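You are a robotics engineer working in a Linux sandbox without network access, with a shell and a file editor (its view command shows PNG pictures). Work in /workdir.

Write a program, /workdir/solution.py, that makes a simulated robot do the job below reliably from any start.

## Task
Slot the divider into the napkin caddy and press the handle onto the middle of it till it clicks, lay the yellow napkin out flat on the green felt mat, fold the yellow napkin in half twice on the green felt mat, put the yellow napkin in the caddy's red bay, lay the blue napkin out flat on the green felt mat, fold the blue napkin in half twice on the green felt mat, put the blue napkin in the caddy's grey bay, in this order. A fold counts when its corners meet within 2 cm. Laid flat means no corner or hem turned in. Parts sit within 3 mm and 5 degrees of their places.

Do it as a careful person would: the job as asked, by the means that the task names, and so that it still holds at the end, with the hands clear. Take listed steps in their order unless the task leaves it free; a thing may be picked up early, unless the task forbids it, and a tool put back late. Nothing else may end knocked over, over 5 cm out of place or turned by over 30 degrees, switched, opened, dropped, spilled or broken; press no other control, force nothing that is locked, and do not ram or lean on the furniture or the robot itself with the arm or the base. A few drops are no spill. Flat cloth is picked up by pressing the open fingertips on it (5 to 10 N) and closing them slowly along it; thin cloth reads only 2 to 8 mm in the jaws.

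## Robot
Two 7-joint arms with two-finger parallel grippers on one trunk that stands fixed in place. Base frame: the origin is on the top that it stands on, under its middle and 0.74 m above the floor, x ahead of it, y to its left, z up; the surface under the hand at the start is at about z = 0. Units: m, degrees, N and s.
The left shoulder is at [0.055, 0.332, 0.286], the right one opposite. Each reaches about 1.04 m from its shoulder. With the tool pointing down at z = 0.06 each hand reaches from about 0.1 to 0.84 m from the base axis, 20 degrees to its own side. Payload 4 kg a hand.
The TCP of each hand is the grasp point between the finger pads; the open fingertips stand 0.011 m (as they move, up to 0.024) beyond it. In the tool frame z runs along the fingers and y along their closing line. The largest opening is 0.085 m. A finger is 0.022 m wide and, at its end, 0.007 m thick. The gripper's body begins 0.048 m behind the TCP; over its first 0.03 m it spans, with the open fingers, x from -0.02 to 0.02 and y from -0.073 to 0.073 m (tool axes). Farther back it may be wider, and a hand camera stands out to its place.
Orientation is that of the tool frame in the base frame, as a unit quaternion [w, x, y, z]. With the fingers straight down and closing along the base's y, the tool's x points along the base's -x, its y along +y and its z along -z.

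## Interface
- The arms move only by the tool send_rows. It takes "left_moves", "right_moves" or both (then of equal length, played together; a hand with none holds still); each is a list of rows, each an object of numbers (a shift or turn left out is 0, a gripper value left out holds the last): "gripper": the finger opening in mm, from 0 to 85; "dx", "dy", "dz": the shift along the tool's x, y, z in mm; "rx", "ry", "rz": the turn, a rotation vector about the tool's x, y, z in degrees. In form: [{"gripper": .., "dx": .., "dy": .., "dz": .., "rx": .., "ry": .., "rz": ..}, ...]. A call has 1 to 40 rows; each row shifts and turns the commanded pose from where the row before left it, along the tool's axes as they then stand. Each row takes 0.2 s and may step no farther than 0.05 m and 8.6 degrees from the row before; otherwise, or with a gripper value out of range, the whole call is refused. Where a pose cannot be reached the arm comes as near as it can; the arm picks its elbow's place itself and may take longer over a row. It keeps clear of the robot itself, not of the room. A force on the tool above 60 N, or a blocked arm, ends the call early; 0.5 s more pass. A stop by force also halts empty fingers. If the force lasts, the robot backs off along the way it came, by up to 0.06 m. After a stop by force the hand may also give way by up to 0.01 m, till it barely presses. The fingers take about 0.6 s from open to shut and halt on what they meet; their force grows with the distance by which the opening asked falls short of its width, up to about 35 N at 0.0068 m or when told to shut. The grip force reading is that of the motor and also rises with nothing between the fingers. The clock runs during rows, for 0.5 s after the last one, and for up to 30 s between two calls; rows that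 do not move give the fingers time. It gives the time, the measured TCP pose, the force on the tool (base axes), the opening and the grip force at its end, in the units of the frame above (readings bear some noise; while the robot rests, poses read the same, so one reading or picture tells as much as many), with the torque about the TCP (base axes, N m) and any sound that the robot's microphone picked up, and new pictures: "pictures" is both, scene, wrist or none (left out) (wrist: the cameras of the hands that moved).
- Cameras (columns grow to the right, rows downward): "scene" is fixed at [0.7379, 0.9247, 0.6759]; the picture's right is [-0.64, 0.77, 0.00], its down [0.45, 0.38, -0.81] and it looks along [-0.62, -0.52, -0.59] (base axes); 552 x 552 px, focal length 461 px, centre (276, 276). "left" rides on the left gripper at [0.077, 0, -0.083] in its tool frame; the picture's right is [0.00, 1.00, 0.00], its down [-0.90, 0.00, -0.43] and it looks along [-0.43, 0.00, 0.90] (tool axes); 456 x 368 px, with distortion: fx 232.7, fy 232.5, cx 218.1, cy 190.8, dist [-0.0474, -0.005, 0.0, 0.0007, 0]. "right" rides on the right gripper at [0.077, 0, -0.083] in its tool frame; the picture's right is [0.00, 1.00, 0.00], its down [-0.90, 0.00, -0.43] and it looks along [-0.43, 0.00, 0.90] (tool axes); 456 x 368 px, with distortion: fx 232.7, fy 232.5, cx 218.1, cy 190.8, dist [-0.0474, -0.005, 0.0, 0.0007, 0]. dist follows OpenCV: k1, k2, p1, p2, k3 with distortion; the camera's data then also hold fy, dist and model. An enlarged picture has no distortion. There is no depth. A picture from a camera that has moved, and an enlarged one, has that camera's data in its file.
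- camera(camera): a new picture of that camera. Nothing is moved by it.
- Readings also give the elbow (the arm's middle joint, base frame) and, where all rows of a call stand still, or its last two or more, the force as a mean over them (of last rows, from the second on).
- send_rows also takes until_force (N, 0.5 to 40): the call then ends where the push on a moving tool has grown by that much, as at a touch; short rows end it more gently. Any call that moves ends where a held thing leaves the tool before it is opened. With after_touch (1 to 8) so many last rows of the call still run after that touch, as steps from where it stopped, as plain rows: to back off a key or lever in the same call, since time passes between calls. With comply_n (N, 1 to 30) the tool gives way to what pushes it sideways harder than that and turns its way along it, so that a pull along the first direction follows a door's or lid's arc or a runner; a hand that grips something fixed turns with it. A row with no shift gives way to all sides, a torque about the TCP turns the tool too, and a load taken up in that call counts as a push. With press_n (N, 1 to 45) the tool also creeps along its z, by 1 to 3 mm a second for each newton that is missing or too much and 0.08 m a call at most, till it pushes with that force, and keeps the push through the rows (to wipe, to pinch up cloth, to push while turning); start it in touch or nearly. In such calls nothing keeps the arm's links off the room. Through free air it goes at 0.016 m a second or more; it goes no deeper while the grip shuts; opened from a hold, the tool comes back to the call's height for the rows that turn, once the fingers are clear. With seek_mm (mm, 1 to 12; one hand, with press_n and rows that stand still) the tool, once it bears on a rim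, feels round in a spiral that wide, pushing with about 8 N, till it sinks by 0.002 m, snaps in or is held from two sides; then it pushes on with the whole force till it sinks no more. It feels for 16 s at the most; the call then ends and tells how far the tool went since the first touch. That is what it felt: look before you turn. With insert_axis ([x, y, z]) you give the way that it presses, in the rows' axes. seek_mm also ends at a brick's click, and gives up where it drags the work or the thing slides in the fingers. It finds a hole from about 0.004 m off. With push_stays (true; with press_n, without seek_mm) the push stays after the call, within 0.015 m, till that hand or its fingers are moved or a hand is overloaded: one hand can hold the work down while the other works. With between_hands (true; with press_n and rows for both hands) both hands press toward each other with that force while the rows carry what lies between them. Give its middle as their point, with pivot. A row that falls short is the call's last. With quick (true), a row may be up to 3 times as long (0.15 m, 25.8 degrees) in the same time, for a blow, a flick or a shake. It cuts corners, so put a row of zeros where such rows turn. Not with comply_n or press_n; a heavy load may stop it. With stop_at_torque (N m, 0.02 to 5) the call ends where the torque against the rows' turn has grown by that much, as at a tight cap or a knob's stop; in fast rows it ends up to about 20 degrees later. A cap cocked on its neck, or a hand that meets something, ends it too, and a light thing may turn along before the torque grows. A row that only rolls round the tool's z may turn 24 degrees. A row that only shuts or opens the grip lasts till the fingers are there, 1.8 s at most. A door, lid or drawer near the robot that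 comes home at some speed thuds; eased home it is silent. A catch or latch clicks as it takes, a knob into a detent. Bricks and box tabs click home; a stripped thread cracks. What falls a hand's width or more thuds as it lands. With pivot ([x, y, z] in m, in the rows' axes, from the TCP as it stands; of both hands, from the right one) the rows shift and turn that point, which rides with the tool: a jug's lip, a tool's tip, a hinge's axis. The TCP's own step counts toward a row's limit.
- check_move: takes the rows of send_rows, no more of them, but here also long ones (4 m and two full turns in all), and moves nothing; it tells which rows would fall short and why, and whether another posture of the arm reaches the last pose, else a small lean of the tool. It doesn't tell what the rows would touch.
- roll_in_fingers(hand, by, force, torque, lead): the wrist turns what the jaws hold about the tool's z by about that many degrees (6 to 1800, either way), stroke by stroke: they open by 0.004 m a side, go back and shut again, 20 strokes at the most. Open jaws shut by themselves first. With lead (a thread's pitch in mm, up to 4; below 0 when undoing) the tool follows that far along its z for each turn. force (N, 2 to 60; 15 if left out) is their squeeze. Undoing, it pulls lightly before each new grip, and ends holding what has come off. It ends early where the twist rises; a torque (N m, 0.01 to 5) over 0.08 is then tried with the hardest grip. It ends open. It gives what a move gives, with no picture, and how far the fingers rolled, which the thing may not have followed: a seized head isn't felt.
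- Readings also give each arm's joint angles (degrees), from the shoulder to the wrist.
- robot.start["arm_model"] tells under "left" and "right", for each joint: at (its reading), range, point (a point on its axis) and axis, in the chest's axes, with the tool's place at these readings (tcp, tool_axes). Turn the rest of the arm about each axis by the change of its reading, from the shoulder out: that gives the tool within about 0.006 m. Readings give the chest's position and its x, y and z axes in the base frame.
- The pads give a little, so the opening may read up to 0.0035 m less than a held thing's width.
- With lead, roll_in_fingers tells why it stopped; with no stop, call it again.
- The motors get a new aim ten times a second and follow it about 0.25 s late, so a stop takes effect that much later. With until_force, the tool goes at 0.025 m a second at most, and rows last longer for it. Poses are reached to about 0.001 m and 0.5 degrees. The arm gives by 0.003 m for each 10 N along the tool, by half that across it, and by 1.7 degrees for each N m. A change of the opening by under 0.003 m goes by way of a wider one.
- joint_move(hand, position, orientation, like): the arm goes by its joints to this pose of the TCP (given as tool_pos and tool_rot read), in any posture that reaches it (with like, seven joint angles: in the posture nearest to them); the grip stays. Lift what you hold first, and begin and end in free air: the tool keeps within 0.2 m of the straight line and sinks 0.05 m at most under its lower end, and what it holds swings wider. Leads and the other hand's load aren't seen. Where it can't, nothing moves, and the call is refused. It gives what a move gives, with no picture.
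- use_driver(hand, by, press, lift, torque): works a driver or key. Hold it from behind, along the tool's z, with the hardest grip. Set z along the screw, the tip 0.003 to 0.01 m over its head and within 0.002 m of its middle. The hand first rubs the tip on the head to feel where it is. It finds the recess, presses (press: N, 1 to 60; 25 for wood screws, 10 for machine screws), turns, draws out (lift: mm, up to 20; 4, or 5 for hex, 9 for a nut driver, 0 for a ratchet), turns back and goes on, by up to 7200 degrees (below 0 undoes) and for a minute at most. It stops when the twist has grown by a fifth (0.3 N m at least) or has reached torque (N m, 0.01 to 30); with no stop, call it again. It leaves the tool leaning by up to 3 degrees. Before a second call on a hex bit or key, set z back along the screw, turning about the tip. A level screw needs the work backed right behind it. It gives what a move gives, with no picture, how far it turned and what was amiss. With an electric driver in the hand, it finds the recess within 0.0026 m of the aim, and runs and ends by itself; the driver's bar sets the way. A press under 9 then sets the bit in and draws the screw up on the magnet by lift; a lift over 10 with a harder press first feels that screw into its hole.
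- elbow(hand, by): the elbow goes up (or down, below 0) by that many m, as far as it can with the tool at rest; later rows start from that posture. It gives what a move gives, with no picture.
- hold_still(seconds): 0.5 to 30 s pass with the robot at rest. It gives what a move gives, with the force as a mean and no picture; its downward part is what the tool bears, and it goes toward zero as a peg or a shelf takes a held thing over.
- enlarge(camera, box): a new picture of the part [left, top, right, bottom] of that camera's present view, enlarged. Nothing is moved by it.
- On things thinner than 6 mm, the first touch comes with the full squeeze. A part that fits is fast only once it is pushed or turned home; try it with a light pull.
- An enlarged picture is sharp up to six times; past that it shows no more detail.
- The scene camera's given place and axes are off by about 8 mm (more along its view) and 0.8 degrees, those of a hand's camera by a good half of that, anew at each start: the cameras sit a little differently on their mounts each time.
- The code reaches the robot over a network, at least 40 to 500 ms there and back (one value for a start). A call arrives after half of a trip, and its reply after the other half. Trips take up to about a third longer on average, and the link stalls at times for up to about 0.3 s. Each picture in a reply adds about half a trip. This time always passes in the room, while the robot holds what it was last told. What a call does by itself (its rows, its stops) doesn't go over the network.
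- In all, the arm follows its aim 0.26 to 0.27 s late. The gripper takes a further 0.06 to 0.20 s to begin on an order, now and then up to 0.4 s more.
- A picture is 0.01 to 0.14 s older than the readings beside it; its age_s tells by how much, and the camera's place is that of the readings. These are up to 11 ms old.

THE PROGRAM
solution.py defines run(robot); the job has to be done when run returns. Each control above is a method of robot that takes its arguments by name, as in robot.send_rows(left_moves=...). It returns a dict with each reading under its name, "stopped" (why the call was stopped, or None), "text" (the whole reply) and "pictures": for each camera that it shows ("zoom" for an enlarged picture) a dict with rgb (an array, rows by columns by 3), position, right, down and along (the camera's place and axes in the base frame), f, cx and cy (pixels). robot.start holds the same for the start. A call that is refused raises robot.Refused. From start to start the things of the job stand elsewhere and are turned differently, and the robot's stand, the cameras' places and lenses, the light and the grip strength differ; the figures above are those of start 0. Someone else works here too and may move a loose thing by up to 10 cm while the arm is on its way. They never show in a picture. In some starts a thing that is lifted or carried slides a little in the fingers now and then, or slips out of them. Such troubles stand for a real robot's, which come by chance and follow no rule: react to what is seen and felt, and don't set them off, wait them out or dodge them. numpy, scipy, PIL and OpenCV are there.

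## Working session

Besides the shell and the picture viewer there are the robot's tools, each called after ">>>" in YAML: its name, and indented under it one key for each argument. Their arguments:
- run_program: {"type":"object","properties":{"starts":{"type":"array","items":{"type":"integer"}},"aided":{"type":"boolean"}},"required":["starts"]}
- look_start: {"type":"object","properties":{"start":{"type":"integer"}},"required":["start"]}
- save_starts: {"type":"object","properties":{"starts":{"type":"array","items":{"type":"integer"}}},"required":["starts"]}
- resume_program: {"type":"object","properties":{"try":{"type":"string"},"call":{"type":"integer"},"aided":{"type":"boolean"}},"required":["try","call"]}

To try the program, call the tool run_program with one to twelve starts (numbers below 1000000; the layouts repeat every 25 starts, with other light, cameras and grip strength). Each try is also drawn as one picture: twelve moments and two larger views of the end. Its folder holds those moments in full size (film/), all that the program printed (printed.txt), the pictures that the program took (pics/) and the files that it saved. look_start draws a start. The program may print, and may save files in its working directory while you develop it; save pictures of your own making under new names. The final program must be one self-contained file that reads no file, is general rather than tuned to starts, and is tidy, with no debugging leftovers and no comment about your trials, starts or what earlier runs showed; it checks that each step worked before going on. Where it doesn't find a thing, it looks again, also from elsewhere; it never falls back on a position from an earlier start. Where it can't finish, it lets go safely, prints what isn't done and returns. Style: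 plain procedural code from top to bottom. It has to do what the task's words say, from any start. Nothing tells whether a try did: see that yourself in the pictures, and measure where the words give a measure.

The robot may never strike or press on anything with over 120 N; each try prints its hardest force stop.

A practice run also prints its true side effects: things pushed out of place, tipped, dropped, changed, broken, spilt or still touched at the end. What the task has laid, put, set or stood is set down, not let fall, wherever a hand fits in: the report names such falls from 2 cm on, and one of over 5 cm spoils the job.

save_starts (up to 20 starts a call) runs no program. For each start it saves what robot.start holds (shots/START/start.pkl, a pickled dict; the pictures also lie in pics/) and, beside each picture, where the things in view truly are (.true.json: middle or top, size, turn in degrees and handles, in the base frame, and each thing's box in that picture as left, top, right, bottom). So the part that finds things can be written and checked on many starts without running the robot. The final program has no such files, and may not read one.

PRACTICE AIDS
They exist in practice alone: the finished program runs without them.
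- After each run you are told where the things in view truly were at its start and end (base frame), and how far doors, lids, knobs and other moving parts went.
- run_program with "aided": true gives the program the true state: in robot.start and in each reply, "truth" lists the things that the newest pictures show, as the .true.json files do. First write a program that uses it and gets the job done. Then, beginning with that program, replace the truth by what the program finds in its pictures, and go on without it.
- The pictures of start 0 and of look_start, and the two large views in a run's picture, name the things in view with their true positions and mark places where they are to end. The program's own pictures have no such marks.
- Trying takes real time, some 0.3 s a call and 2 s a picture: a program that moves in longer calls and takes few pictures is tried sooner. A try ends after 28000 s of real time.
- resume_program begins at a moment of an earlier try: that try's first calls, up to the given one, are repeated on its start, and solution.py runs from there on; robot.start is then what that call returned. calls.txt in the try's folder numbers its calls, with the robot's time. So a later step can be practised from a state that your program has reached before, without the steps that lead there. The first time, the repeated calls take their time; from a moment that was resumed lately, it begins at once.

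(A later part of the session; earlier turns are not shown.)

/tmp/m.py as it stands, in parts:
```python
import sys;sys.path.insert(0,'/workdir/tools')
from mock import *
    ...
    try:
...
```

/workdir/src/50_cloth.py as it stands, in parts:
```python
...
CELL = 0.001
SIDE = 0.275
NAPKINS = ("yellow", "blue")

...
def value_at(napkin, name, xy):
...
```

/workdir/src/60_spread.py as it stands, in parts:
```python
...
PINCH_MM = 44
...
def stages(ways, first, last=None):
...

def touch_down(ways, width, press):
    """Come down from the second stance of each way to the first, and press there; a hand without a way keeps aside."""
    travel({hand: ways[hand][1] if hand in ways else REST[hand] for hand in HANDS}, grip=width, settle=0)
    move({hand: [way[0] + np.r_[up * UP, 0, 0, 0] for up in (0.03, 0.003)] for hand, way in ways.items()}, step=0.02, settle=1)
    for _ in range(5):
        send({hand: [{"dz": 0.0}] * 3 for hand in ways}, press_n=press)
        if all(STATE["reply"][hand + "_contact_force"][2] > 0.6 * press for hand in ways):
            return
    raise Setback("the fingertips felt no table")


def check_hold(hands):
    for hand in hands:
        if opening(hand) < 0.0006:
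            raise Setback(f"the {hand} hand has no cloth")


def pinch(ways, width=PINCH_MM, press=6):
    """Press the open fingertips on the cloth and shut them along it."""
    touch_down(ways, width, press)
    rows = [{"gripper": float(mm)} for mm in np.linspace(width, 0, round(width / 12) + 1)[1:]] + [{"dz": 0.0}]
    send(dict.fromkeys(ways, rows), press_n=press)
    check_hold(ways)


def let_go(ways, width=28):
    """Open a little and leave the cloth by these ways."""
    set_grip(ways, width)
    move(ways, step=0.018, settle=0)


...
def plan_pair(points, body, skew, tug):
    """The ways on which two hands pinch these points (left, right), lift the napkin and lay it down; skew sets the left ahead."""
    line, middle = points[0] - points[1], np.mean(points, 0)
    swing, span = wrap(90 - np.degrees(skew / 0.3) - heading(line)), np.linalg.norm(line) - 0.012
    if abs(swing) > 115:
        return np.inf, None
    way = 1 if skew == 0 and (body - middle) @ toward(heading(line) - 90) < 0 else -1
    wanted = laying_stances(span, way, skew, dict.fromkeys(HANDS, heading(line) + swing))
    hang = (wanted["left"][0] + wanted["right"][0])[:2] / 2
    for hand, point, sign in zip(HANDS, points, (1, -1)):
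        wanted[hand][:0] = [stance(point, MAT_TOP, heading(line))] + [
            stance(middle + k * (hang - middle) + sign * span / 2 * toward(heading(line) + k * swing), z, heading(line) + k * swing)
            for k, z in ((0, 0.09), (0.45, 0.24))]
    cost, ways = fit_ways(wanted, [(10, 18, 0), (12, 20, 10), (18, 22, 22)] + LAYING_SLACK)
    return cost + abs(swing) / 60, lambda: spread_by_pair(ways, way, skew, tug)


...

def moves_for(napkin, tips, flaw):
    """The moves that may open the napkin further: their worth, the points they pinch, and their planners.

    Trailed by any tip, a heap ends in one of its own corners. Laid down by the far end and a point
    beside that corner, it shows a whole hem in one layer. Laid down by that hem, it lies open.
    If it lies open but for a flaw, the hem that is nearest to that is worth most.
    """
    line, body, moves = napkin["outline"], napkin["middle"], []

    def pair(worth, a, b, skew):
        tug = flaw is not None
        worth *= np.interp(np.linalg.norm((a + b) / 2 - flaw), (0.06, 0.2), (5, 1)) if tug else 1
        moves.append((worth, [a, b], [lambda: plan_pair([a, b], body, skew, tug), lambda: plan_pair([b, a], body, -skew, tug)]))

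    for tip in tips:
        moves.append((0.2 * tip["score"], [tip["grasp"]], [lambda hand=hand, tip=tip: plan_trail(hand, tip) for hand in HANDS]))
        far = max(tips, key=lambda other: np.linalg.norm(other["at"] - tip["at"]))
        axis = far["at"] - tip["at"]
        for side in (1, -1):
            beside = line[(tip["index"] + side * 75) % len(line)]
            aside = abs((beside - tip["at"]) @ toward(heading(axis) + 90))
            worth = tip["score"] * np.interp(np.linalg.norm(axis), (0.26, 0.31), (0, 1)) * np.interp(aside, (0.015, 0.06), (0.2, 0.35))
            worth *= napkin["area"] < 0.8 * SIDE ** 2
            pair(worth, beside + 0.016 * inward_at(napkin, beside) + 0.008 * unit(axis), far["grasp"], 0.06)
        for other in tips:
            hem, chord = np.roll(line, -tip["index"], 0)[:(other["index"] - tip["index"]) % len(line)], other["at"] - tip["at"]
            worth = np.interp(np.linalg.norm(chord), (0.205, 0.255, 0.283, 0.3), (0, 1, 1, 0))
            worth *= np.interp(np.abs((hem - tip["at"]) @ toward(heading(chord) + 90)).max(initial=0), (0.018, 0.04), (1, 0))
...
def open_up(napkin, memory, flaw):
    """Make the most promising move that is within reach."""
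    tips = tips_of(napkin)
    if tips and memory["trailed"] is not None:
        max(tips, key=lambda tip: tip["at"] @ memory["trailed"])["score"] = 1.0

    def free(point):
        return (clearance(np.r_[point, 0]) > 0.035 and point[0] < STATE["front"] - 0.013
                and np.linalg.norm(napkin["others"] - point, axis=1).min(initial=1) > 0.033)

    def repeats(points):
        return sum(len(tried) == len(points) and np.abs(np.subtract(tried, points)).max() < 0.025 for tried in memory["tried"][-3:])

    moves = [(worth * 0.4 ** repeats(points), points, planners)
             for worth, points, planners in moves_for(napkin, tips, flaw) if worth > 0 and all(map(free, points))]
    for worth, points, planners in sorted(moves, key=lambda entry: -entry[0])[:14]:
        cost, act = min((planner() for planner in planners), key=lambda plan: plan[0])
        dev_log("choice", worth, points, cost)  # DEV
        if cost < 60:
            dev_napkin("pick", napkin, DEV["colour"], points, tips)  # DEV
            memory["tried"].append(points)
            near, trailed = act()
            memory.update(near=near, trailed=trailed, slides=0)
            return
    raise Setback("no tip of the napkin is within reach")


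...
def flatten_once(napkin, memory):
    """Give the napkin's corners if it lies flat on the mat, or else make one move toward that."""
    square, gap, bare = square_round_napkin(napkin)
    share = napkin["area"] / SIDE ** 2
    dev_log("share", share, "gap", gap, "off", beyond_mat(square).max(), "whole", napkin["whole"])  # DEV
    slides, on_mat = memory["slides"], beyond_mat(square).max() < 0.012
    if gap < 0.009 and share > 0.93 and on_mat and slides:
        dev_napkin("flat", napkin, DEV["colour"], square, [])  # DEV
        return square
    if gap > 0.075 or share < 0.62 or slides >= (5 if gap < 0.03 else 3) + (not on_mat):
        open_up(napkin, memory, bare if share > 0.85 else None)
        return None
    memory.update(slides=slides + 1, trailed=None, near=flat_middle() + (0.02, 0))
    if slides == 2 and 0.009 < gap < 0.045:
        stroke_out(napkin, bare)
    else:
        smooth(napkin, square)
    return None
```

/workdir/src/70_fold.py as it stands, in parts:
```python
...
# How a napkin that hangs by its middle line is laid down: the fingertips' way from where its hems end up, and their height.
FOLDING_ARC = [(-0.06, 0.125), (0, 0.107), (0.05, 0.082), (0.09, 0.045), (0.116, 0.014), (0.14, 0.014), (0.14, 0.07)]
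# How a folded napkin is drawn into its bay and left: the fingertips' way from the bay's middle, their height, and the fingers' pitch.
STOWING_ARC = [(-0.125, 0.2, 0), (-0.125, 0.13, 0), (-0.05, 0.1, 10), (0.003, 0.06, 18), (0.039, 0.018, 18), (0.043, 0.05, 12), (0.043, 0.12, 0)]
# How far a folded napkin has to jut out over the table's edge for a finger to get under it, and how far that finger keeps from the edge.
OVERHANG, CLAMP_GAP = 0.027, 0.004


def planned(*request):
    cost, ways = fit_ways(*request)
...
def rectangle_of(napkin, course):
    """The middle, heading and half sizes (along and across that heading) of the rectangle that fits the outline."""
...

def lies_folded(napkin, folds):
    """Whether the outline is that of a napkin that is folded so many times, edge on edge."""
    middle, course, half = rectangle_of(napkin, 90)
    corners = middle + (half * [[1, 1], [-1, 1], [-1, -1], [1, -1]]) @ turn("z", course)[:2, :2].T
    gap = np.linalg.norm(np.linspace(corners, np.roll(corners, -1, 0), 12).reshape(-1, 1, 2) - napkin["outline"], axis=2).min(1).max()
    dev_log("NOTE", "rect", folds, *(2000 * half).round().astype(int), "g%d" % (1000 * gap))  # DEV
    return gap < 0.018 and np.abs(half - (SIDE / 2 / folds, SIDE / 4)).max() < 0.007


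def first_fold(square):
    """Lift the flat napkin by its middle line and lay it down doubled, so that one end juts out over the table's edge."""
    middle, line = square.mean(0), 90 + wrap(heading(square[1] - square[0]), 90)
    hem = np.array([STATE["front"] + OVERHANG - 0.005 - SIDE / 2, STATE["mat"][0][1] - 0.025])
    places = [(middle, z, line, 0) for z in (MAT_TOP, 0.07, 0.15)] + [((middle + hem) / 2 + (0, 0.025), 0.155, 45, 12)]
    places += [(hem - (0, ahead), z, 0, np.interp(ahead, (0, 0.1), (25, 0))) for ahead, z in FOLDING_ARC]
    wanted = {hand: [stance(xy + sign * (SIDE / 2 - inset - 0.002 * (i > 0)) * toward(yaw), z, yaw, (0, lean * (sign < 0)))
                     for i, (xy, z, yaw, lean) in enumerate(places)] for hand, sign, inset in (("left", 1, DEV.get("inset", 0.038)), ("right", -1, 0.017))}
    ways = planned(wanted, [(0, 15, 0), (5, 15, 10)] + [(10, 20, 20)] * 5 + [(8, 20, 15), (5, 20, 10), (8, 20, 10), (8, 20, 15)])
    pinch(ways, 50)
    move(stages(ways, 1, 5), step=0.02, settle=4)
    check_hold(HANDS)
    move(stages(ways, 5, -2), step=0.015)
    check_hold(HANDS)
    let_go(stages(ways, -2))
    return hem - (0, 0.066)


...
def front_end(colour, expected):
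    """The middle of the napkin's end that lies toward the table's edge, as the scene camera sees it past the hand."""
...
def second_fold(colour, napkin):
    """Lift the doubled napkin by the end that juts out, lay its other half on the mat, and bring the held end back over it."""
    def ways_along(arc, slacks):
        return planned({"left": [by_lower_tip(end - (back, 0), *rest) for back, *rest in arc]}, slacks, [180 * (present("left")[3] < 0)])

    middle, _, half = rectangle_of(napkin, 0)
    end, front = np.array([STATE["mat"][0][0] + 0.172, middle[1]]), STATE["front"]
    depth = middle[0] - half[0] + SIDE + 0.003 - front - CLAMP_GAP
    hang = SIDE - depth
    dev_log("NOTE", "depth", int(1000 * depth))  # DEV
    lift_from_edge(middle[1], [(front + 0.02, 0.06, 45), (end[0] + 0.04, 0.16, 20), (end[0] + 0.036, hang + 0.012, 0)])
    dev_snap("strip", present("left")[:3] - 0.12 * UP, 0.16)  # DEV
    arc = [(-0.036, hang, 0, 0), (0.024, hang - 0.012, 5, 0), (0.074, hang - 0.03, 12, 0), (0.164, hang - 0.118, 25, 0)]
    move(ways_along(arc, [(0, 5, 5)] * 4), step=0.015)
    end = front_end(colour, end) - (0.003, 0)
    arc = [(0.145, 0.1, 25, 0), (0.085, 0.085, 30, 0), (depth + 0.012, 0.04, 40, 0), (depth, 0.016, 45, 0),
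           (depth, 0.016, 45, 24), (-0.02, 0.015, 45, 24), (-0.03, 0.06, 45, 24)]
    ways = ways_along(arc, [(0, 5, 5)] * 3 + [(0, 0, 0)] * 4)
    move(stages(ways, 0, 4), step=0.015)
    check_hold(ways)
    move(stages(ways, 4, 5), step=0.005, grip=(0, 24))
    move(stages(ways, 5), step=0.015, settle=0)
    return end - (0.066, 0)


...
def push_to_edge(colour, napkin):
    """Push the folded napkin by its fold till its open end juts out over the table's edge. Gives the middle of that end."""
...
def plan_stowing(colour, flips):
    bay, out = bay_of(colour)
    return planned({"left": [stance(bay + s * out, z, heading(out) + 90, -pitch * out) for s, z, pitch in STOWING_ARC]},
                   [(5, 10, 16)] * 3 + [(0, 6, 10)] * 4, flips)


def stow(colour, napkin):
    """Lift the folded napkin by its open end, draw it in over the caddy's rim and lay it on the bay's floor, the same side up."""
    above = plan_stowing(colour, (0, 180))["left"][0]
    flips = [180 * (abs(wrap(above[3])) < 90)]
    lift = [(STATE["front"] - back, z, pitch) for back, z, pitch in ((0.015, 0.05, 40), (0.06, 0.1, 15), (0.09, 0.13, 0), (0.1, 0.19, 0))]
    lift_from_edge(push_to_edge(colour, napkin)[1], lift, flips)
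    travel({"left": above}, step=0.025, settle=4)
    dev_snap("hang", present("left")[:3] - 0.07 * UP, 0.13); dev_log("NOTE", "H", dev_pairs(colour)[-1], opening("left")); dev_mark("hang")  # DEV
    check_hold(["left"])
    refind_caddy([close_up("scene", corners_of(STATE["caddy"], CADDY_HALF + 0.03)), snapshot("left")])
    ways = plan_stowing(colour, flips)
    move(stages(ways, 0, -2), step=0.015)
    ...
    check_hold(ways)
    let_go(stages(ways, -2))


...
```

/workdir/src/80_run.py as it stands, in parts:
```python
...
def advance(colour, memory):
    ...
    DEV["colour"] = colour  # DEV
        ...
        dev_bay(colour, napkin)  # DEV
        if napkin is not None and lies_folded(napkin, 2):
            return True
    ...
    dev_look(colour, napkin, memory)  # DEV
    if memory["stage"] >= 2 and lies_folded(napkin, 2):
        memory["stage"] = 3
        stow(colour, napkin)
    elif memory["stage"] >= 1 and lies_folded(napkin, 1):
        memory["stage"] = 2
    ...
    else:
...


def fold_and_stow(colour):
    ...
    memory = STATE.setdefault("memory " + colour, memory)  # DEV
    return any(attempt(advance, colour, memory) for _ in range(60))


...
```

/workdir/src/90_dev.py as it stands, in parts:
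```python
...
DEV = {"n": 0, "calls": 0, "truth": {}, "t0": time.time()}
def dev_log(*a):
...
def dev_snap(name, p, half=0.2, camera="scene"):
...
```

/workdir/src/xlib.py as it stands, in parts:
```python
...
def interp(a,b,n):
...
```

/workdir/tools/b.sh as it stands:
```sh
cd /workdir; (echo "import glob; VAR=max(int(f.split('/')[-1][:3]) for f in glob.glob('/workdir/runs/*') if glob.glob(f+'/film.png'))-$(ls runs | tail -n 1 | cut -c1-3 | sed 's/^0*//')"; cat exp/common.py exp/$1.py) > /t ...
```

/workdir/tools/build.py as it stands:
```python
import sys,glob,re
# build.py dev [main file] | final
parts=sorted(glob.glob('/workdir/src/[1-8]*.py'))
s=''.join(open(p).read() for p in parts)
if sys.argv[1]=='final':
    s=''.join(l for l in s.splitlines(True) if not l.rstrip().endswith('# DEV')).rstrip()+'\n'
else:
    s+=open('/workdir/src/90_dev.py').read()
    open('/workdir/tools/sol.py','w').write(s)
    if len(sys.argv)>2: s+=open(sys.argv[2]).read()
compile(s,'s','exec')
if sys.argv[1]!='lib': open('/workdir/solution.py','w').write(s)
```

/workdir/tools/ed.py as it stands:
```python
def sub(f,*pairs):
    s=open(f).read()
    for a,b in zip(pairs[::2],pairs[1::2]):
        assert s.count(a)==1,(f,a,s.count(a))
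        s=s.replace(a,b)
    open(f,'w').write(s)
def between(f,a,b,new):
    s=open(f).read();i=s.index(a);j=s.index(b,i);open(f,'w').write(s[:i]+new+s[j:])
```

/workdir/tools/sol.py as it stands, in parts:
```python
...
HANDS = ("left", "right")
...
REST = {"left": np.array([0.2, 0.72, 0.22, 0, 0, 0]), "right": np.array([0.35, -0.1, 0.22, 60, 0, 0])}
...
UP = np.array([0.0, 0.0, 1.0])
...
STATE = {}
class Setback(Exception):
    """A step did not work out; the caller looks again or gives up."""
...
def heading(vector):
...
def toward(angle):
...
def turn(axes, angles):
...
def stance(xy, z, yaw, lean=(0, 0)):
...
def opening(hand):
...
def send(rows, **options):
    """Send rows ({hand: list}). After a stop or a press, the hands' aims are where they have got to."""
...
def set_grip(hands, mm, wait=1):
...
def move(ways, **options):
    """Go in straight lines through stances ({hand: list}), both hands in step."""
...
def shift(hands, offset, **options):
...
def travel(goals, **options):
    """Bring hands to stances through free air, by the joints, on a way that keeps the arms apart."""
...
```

```bash
cd /workdir && cat > /tmp/e.py <<'EOF'
import sys;sys.path.insert(0,'/workdir/tools')
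from ed import *
sub('src/70_fold.py',
'FOLDING_ARC = [(-0.06, 0.125), (0, 0.107), (0.05, 0.082), (0.09, 0.045), (0.116, 0.014), (0.14, 0.014), (0.14, 0.07)]',
'FOLDING_ARC = [(-0.075, 0.122), (-0.025, 0.107), (0.025, 0.082), (0.065, 0.045), (0.091, 0.015), (0.116, 0.014), (0.14, 0.014), (0.14, 0.07)]',
'OVERHANG, CLAMP_GAP = 0.027, 0.004\n','''OVERHANG, CLAMP_GAP = 0.027, 0.004
# A folded napkin is carried this far off its middle, toward its four loose corners, so that they cannot flop over.
OFF_MIDDLE = 0.018
''',
'STATE["mat"][0][1] - 0.025])','STATE["mat"][0][1] - 0.032])',
'''    wanted = {hand: [stance(xy + sign * (SIDE / 2 - inset - 0.002 * (i > 0)) * toward(yaw), z, yaw, (0, lean * (sign < 0)))
                     for i, (xy, z, yaw, lean) in enumerate(places)] for hand, sign, inset in (("left", 1, DEV.get("inset", 0.038)), ("right", -1, 0.017))}
''','''    wanted = {hand: [stance(xy + sign * (SIDE / 2 - (0.021 if i else 0.019)) * toward(yaw), z, yaw, (0, lean * (sign < 0)))
                     for i, (xy, z, yaw, lean) in enumerate(places)] for hand, sign in zip(HANDS, (1, -1))}
''',
'[(8, 20, 15), (5, 20, 10), (8','[(8, 20, 15), (5, 20, 10), (5, 20, 10), (8',
'    move(stages(ways, 5, -2), step=0.015)\n','''    move(stages(ways, 5, -3), step=0.015); dev_corners("a"); ways = {h: [w[0]] * 5 + w[-3:] for h, w in ways.items()}  # DEV
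    move(stages(ways, 5, -2), step=0.015)
    dev_corners("b")  # DEV
''',
'front_end(colour, end) - (0.003, 0)','front_end(colour, end) + (-0.006, 0.002)',
'''    return planned({"left": [stance(bay + s * out, z, heading(out) + 90, -pitch * out) for s, z, pitch in STOWING_ARC]},''',
'''    yaw = heading(out) + 90
    return planned({"left": [stance(bay + s * out + OFF_MIDDLE * toward(yaw), z, yaw, -pitch * out) for s, z, pitch in STOWING_ARC]},''',
'push_to_edge(colour, napkin)[1], lift','push_to_edge(colour, napkin)[1] + OFF_MIDDLE, lift',
'(0.039, 0.018, 18), (0.043, 0.05, 12), (0.043, 0.12, 0)','(0.036, 0.018, 18), (0.04, 0.05, 12), (0.04, 0.12, 0)')
between('src/70_fold.py','def lies_folded','def first_fold','''def lies_folded(napkin, folds, course):
    """Whether the napkin is folded so many times, edge on edge. Its loose corners lie ahead and to the left, looking along course."""
    middle, course, half = rectangle_of(napkin, course)
    axes = turn("z", course)[:2, :2].T
    corners = middle + (half * [[1, 1], [-1, 1], [-1, -1], [1, -1]]) @ axes
    gap = np.linalg.norm(np.linspace(corners, np.roll(corners, -1, 0), 12).reshape(-1, 1, 2) - napkin["outline"], axis=2).min(1).max()
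    if folds == 1:
        dev_log("NOTE", "rect", *(2000 * half).round().astype(int), "g%d" % (1000 * gap))  # DEV
        return gap < 0.016 and np.all(np.abs(2 * half - (SIDE - 0.004, SIDE / 2 - 0.005)) < (0.012, 0.0065))
    # The stripes tell how far the top layer's corner lies back from those under it.
    insets = np.arange(0.022, 0.07, CELL)
    paleness = value_at(napkin, "paleness", corners[0] - np.stack(np.meshgrid(insets, insets), -1) @ axes)
    back = np.hypot(*[insets[ndimage.gaussian_filter1d(paleness.mean(axis), 2).argmax()] - FIRST_STRIPE for axis in (0, 1)])
    dev_log("NOTE", "rect", *(2000 * half).round().astype(int), "g%d" % (1000 * gap), "b%d" % (1000 * back))  # DEV
    return gap < 0.0092 and back < 0.0145 and np.abs(2 * half - SIDE / 2 + 0.001).max() < 0.0065


''')
sub('src/50_cloth.py','SIDE = 0.275\n','SIDE, FIRST_STRIPE = 0.275, 0.034\n')
sub('src/80_run.py','is not None and lies_folded(napkin, 2)','is not None and lies_folded(napkin, 2, 90)','>= 2 and lies_folded(napkin, 2)','>= 2 and lies_folded(napkin, 2, 0)',
 'memory["stage"] >= 1 and lies_folded(napkin, 1):','memory["stage"] >= 1 and lies_folded(napkin, 1, 0) and napkin["outline"][:, 0].max() > STATE["front"] + 0.01:','range(60)','range(80)')
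between('src/60_spread.py','def touch_down','def check_hold','''def press_down(hands, press):
    for _ in range(5):
        send({hand: [{"dz": 0.0}] * 3 for hand in hands}, press_n=press)
        if all(STATE["reply"][hand + "_contact_force"][2] > 0.6 * press for hand in hands):
            return
    raise Setback("the fingertips felt no table")


def touch_down(ways, width, press):
    """Come down from the second stance of each way to the first, and press there; a hand without a way keeps aside."""
    travel({hand: ways[hand][1] if hand in ways else REST[hand] for hand in HANDS}, grip=width, settle=0)
    move({hand: [way[0] + np.r_[up * UP, 0, 0, 0] for up in (0.03, 0.003)] for hand, way in ways.items()}, step=0.02, settle=1)
    press_down(ways, press)


''')
between('src/60_spread.py','def pinch','def let_go','''def pinch(ways, width=PINCH_MM):
    """Press the open fingertips on the cloth and shut them along it; a hand that gets too little tries again, wider and harder."""
    def shut(hands, mm, press):
        rows = [{"gripper": float(left)} for left in np.linspace(mm, 0, round(mm / 12) + 1)[1:]] + [{"dz": 0.0}]
        send(dict.fromkeys(hands, rows), press_n=press)

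    touch_down(ways, width, 6)
    shut(ways, width, 6)
    empty = [hand for hand in ways if opening(hand) < 0.0014]
    if empty:
        dev_log("NOTE", "again", *[opening(h) for h in empty])  # DEV
        set_grip(empty, 10, 0)
        shift(empty, 0.015 * UP, step=0.005, grip=(10, width + 12))
        move({hand: [ways[hand][0] + np.r_[0.002 * UP, 0, 0, 0]] for hand in empty}, step=0.005, settle=1)
        press_down(empty, 9)
        shut(empty, width + 12, 9)
    check_hold(ways)


''')
sub('src/60_spread.py',
'def moves_for(napkin, tips, flaw):','def moves_for(napkin, tips, flaw, tangled):',
'is worth most.\n','is worth most. A tangle is pulled apart by its ends.\n',
'''        tug = flaw is not None
        worth *= np.interp(np.linalg.norm((a + b) / 2 - flaw), (0.06, 0.2), (5, 1)) if tug else 1
''','''        tug = tangled or flaw is not None
        worth *= 1 if flaw is None else np.interp(np.linalg.norm((a + b) / 2 - flaw), (0.06, 0.2), (5, 1))
''',
'''        for side in (1, -1):
            beside''','''        pair(tangled * np.interp(np.linalg.norm(axis), (0.15, 0.26), (0.2, 0.25)), tip["grasp"], far["grasp"], 0.04)
        for side in (1, -1):
            beside''',
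'''    moves = [(worth * 0.4 ** repeats(points), points, planners)
             for worth, points, planners in moves_for(napkin, tips, flaw)''','''    tangled = [len(points) for points in memory["tried"][-2:]] == [1, 1] and np.ptp(napkin["outline"], axis=0).max() < 0.28
    moves = [(worth * 0.4 ** repeats(points), points, planners)
             for worth, points, planners in moves_for(napkin, tips, flaw, tangled)''',
'    if abs(swing) > 115:','    if abs(swing) > 115 or span < 0.09:',
'if gap < 0.009 and share','if gap < np.interp(slides, (1, 4), (0.007, 0.009)) and share')
EOF
python3 /tmp/e.py; cat >> src/90_dev.py <<'EOF'
def dev_corners(tag):
    if DEV["colour"] + " napkin" not in DEV["truth"]: return
    dev_snap("lay" + tag, [STATE["front"] - 0.03, STATE["mat"][0][1] - 0.09, 0], 0.1); c = np.array(DEV["truth"][DEV["colour"] + " napkin"]["own_corners"])
    dev_log("NOTE", tag, *["%d:%d,%d" % (i, *(1000 * (p[:2] - [STATE["front"], STATE["mat"][0][1] - 0.032]))) for i, p in enumerate(c)])
EOF
grep -n "pinch(" src/*.py exp/common.py; python3 tools/build.py lib; python3 /tmp/m.py $(seq 0 24)
```

```text
src/60_spread.py:32:def pinch(ways, width=PINCH_MM):
src/60_spread.py:96:    pinch(ways)
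src/60_spread.py:126:    pinch(ways)
src/70_fold.py:61:    pinch(ways, 50)
src/xlib.py:99:def pinch(h,p,R,w=30,f=6):
exp/common.py:12:    pinch(ways,70,8);move(stages(ways,1));set_grip(['left'],85)

 0 first_ 2 | lift_f 1 | ways_a 0 | ways_a 0 | plan_s 3 | push_t 0 | lift_f 0 | plan_s 3 | plan_s 0 | push_t 0 | lift_f 0 | plan_s 0 | 
 1 first_ 2 | lift_f 1 | ways_a 0 | ways_a 0 | plan_s 3 | push_t 0 | lift_f 0 | plan_s 3 | plan_s 1 | push_t 0 | lift_f 0 | plan_s 1 | 
 2 first_ 2 | lift_f 1 | ways_a 0 | ways_a 0 | plan_s 0 | push_t 0 | lift_f 0 | plan_s 0 | plan_s 2 | push_t 0 | lift_f 0 | plan_s 2 | 
 3 first_ 2 | lift_f 1 | ways_a 0 | ways_a 0 | plan_s 0 | push_t 0 | lift_f 0 | plan_s 0 | plan_s 1 | push_t 0 | lift_f 0 | plan_s 1 | 
 4 first_ 2 | lift_f 1 | ways_a 0 | ways_a 0 | plan_s 1 | push_t 0 | lift_f 0 | plan_s 1 | plan_s 3 | push_t 0 | lift_f 0 | plan_s 3 | 
 5 first_ 8 | lift_f 0 | ways_a 1 | ways_a 0 | plan_s 0 | push_t 0 | lift_f 2 | plan_s 0 | plan_s 1 | push_t 0 | lift_f 2 | plan_s 1 | 
 6 first_ 2 | lift_f 1 | ways_a 0 | ways_a 0 | plan_s 0 | push_t 0 | lift_f 0 | plan_s 0 | plan_s 2 | push_t 0 | lift_f 0 | plan_s 2 | 
 7 first_ 4 | lift_f 1 | ways_a 0 | ways_a 0 | plan_s 0 | push_t 0 | lift_f 0 | plan_s 0 | plan_s 2 | push_t 0 | lift_f 0 | plan_s 2 | 
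 8 first_ 3 | lift_f 1 | ways_a 0 | ways_a 0 | plan_s 0 | push_t 0 | lift_f 0 | plan_s 0 | plan_s 1 | push_t 0 | lift_f 0 | plan_s 1 | 
 9 first_ 8 | lift_f 0 | ways_a 1 | ways_a 0 | plan_s 0 | push_t 0 | lift_f 2 | plan_s 0 | plan_s 1 | push_t 0 | lift_f 2 | plan_s 1 | 
 10 first_ 8 | lift_f 0 | ways_a 1 | ways_a 0 | plan_s 1 | push_t 0 | lift_f 2 | plan_s 1 | plan_s 1 | push_t 0 | lift_f 2 | plan_s 1 | 
 11 first_ 8 | lift_f 0 | ways_a 1 | ways_a 0 | plan_s 0 | push_t 0 | lift_f 2 | plan_s 0 | plan_s 1 | push_t 0 | lift_f 2 | plan_s 1 | 
 12 first_ 8 | lift_f 0 | ways_a 1 | ways_a 0 | plan_s 1 | push_t 0 | lift_f 2 | plan_s 1 | plan_s 0 | push_t 0 | lift_f 2 | plan_s 0 | 
 13 first_ 2 | lift_f 1 | ways_a 0 | ways_a 0 | plan_s 0 | push_t 0 | lift_f 0 | plan_s 0 | plan_s 2 | push_t 0 | lift_f 0 | plan_s 2 | 
 14 first_ 2 | lift_f 1 | ways_a 0 | ways_a 0 | plan_s 0 | push_t 0 | lift_f 0 | plan_s 0 | plan_s 1 | push_t 0 | lift_f 0 | plan_s 1 | 
 15 first_ 2 | lift_f 1 | ways_a 0 | ways_a 0 | plan_s 0 | push_t 0 | lift_f 0 | plan_s 0 | plan_s 2 | push_t 0 | lift_f 0 | plan_s 2 | 
 16 first_ 8 | lift_f 0 | ways_a 1 | ways_a 0 | plan_s 0 | push_t 0 | lift_f 2 | plan_s 0 | plan_s 1 | push_t 0 | lift_f 2 | plan_s 1 | 
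 17 first_ 4 | lift_f 1 | ways_a 0 | ways_a 0 | plan_s 0 | push_t 0 | lift_f 0 | plan_s 0 | plan_s 2 | push_t 0 | lift_f 0 | plan_s 2 | 
 18 first_ 2 | lift_f 1 | ways_a 0 | ways_a 0 | plan_s 0 | push_t 0 | lift_f 0 | plan_s 0 | plan_s 1 | push_t 0 | lift_f 0 | plan_s 1 | 
 19 first_ 8 | lift_f 0 | ways_a 1 | ways_a 0 | plan_s 0 | push_t 0 | lift_f 2 | plan_s 0 | plan_s 1 | push_t 0 | lift_f 2 | plan_s 1 | 
 20 first_ 4 | lift_f 1 | ways_a 0 | ways_a 0 | plan_s 0 | push_t 0 | lift_f 0 | plan_s 0 | plan_s 1 | push_t 0 | lift_f 0 | plan_s 1 | 
 21 first_ 2 | lift_f 1 | ways_a 0 | ways_a 0 | plan_s 0 | push_t 0 | lift_f 0 | plan_s 0 | plan_s 1 | push_t 0 | lift_f 0 | plan_s 1 | 
 22 first_ 8 | lift_f 0 | ways_a 1 | ways_a 0 | plan_s 0 | push_t 0 | lift_f 2 | plan_s 0 | plan_s 1 | push_t 0 | lift_f 2 | plan_s 1 | 
 23 first_ 8 | lift_f 0 | ways_a 1 | ways_a 0 | plan_s 0 | push_t 0 | lift_f 2 | plan_s 0 | plan_s 1 | push_t 0 | lift_f 2 | plan_s 1 | 
 24 first_ 8 | lift_f 0 | ways_a 1 | ways_a 0 | plan_s 0 | push_t 0 | lift_f 2 | plan_s 0 | plan_s 1 | push_t 0 | lift_f 2 | plan_s 1 | 
```

```bash
cd /workdir && sed -i 's/STATE\["mat"\]\[0\]\[0\] + 0.172, middle/STATE["mat"][0][0] + 0.163, middle/' src/70_fold.py && sed -i '1,4d; /inset/d' exp/r2.py && python3 tools/build.py lib && python3 /tmp/m.py 0 5 9 && bash tools/b.sh r2
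```

```text
 0 first_ 2 | lift_f 1 | ways_a 0 | ways_a 0 | plan_s 3 | push_t 0 | lift_f 0 | plan_s 3 | plan_s 0 | push_t 0 | lift_f 0 | plan_s 0 | 
 5 first_ 8 | lift_f 0 | ways_a 1 | ways_a 0 | plan_s 0 | push_t 1 | lift_f 2 | plan_s 0 | plan_s 1 | push_t 1 | lift_f 2 | plan_s 1 | 
 9 first_ 8 | lift_f 0 | ways_a 1 | ways_a 0 | plan_s 0 | push_t 1 | lift_f 2 | plan_s 0 | plan_s 1 | push_t 1 | lift_f 2 | plan_s 1 | 02:11:30
```

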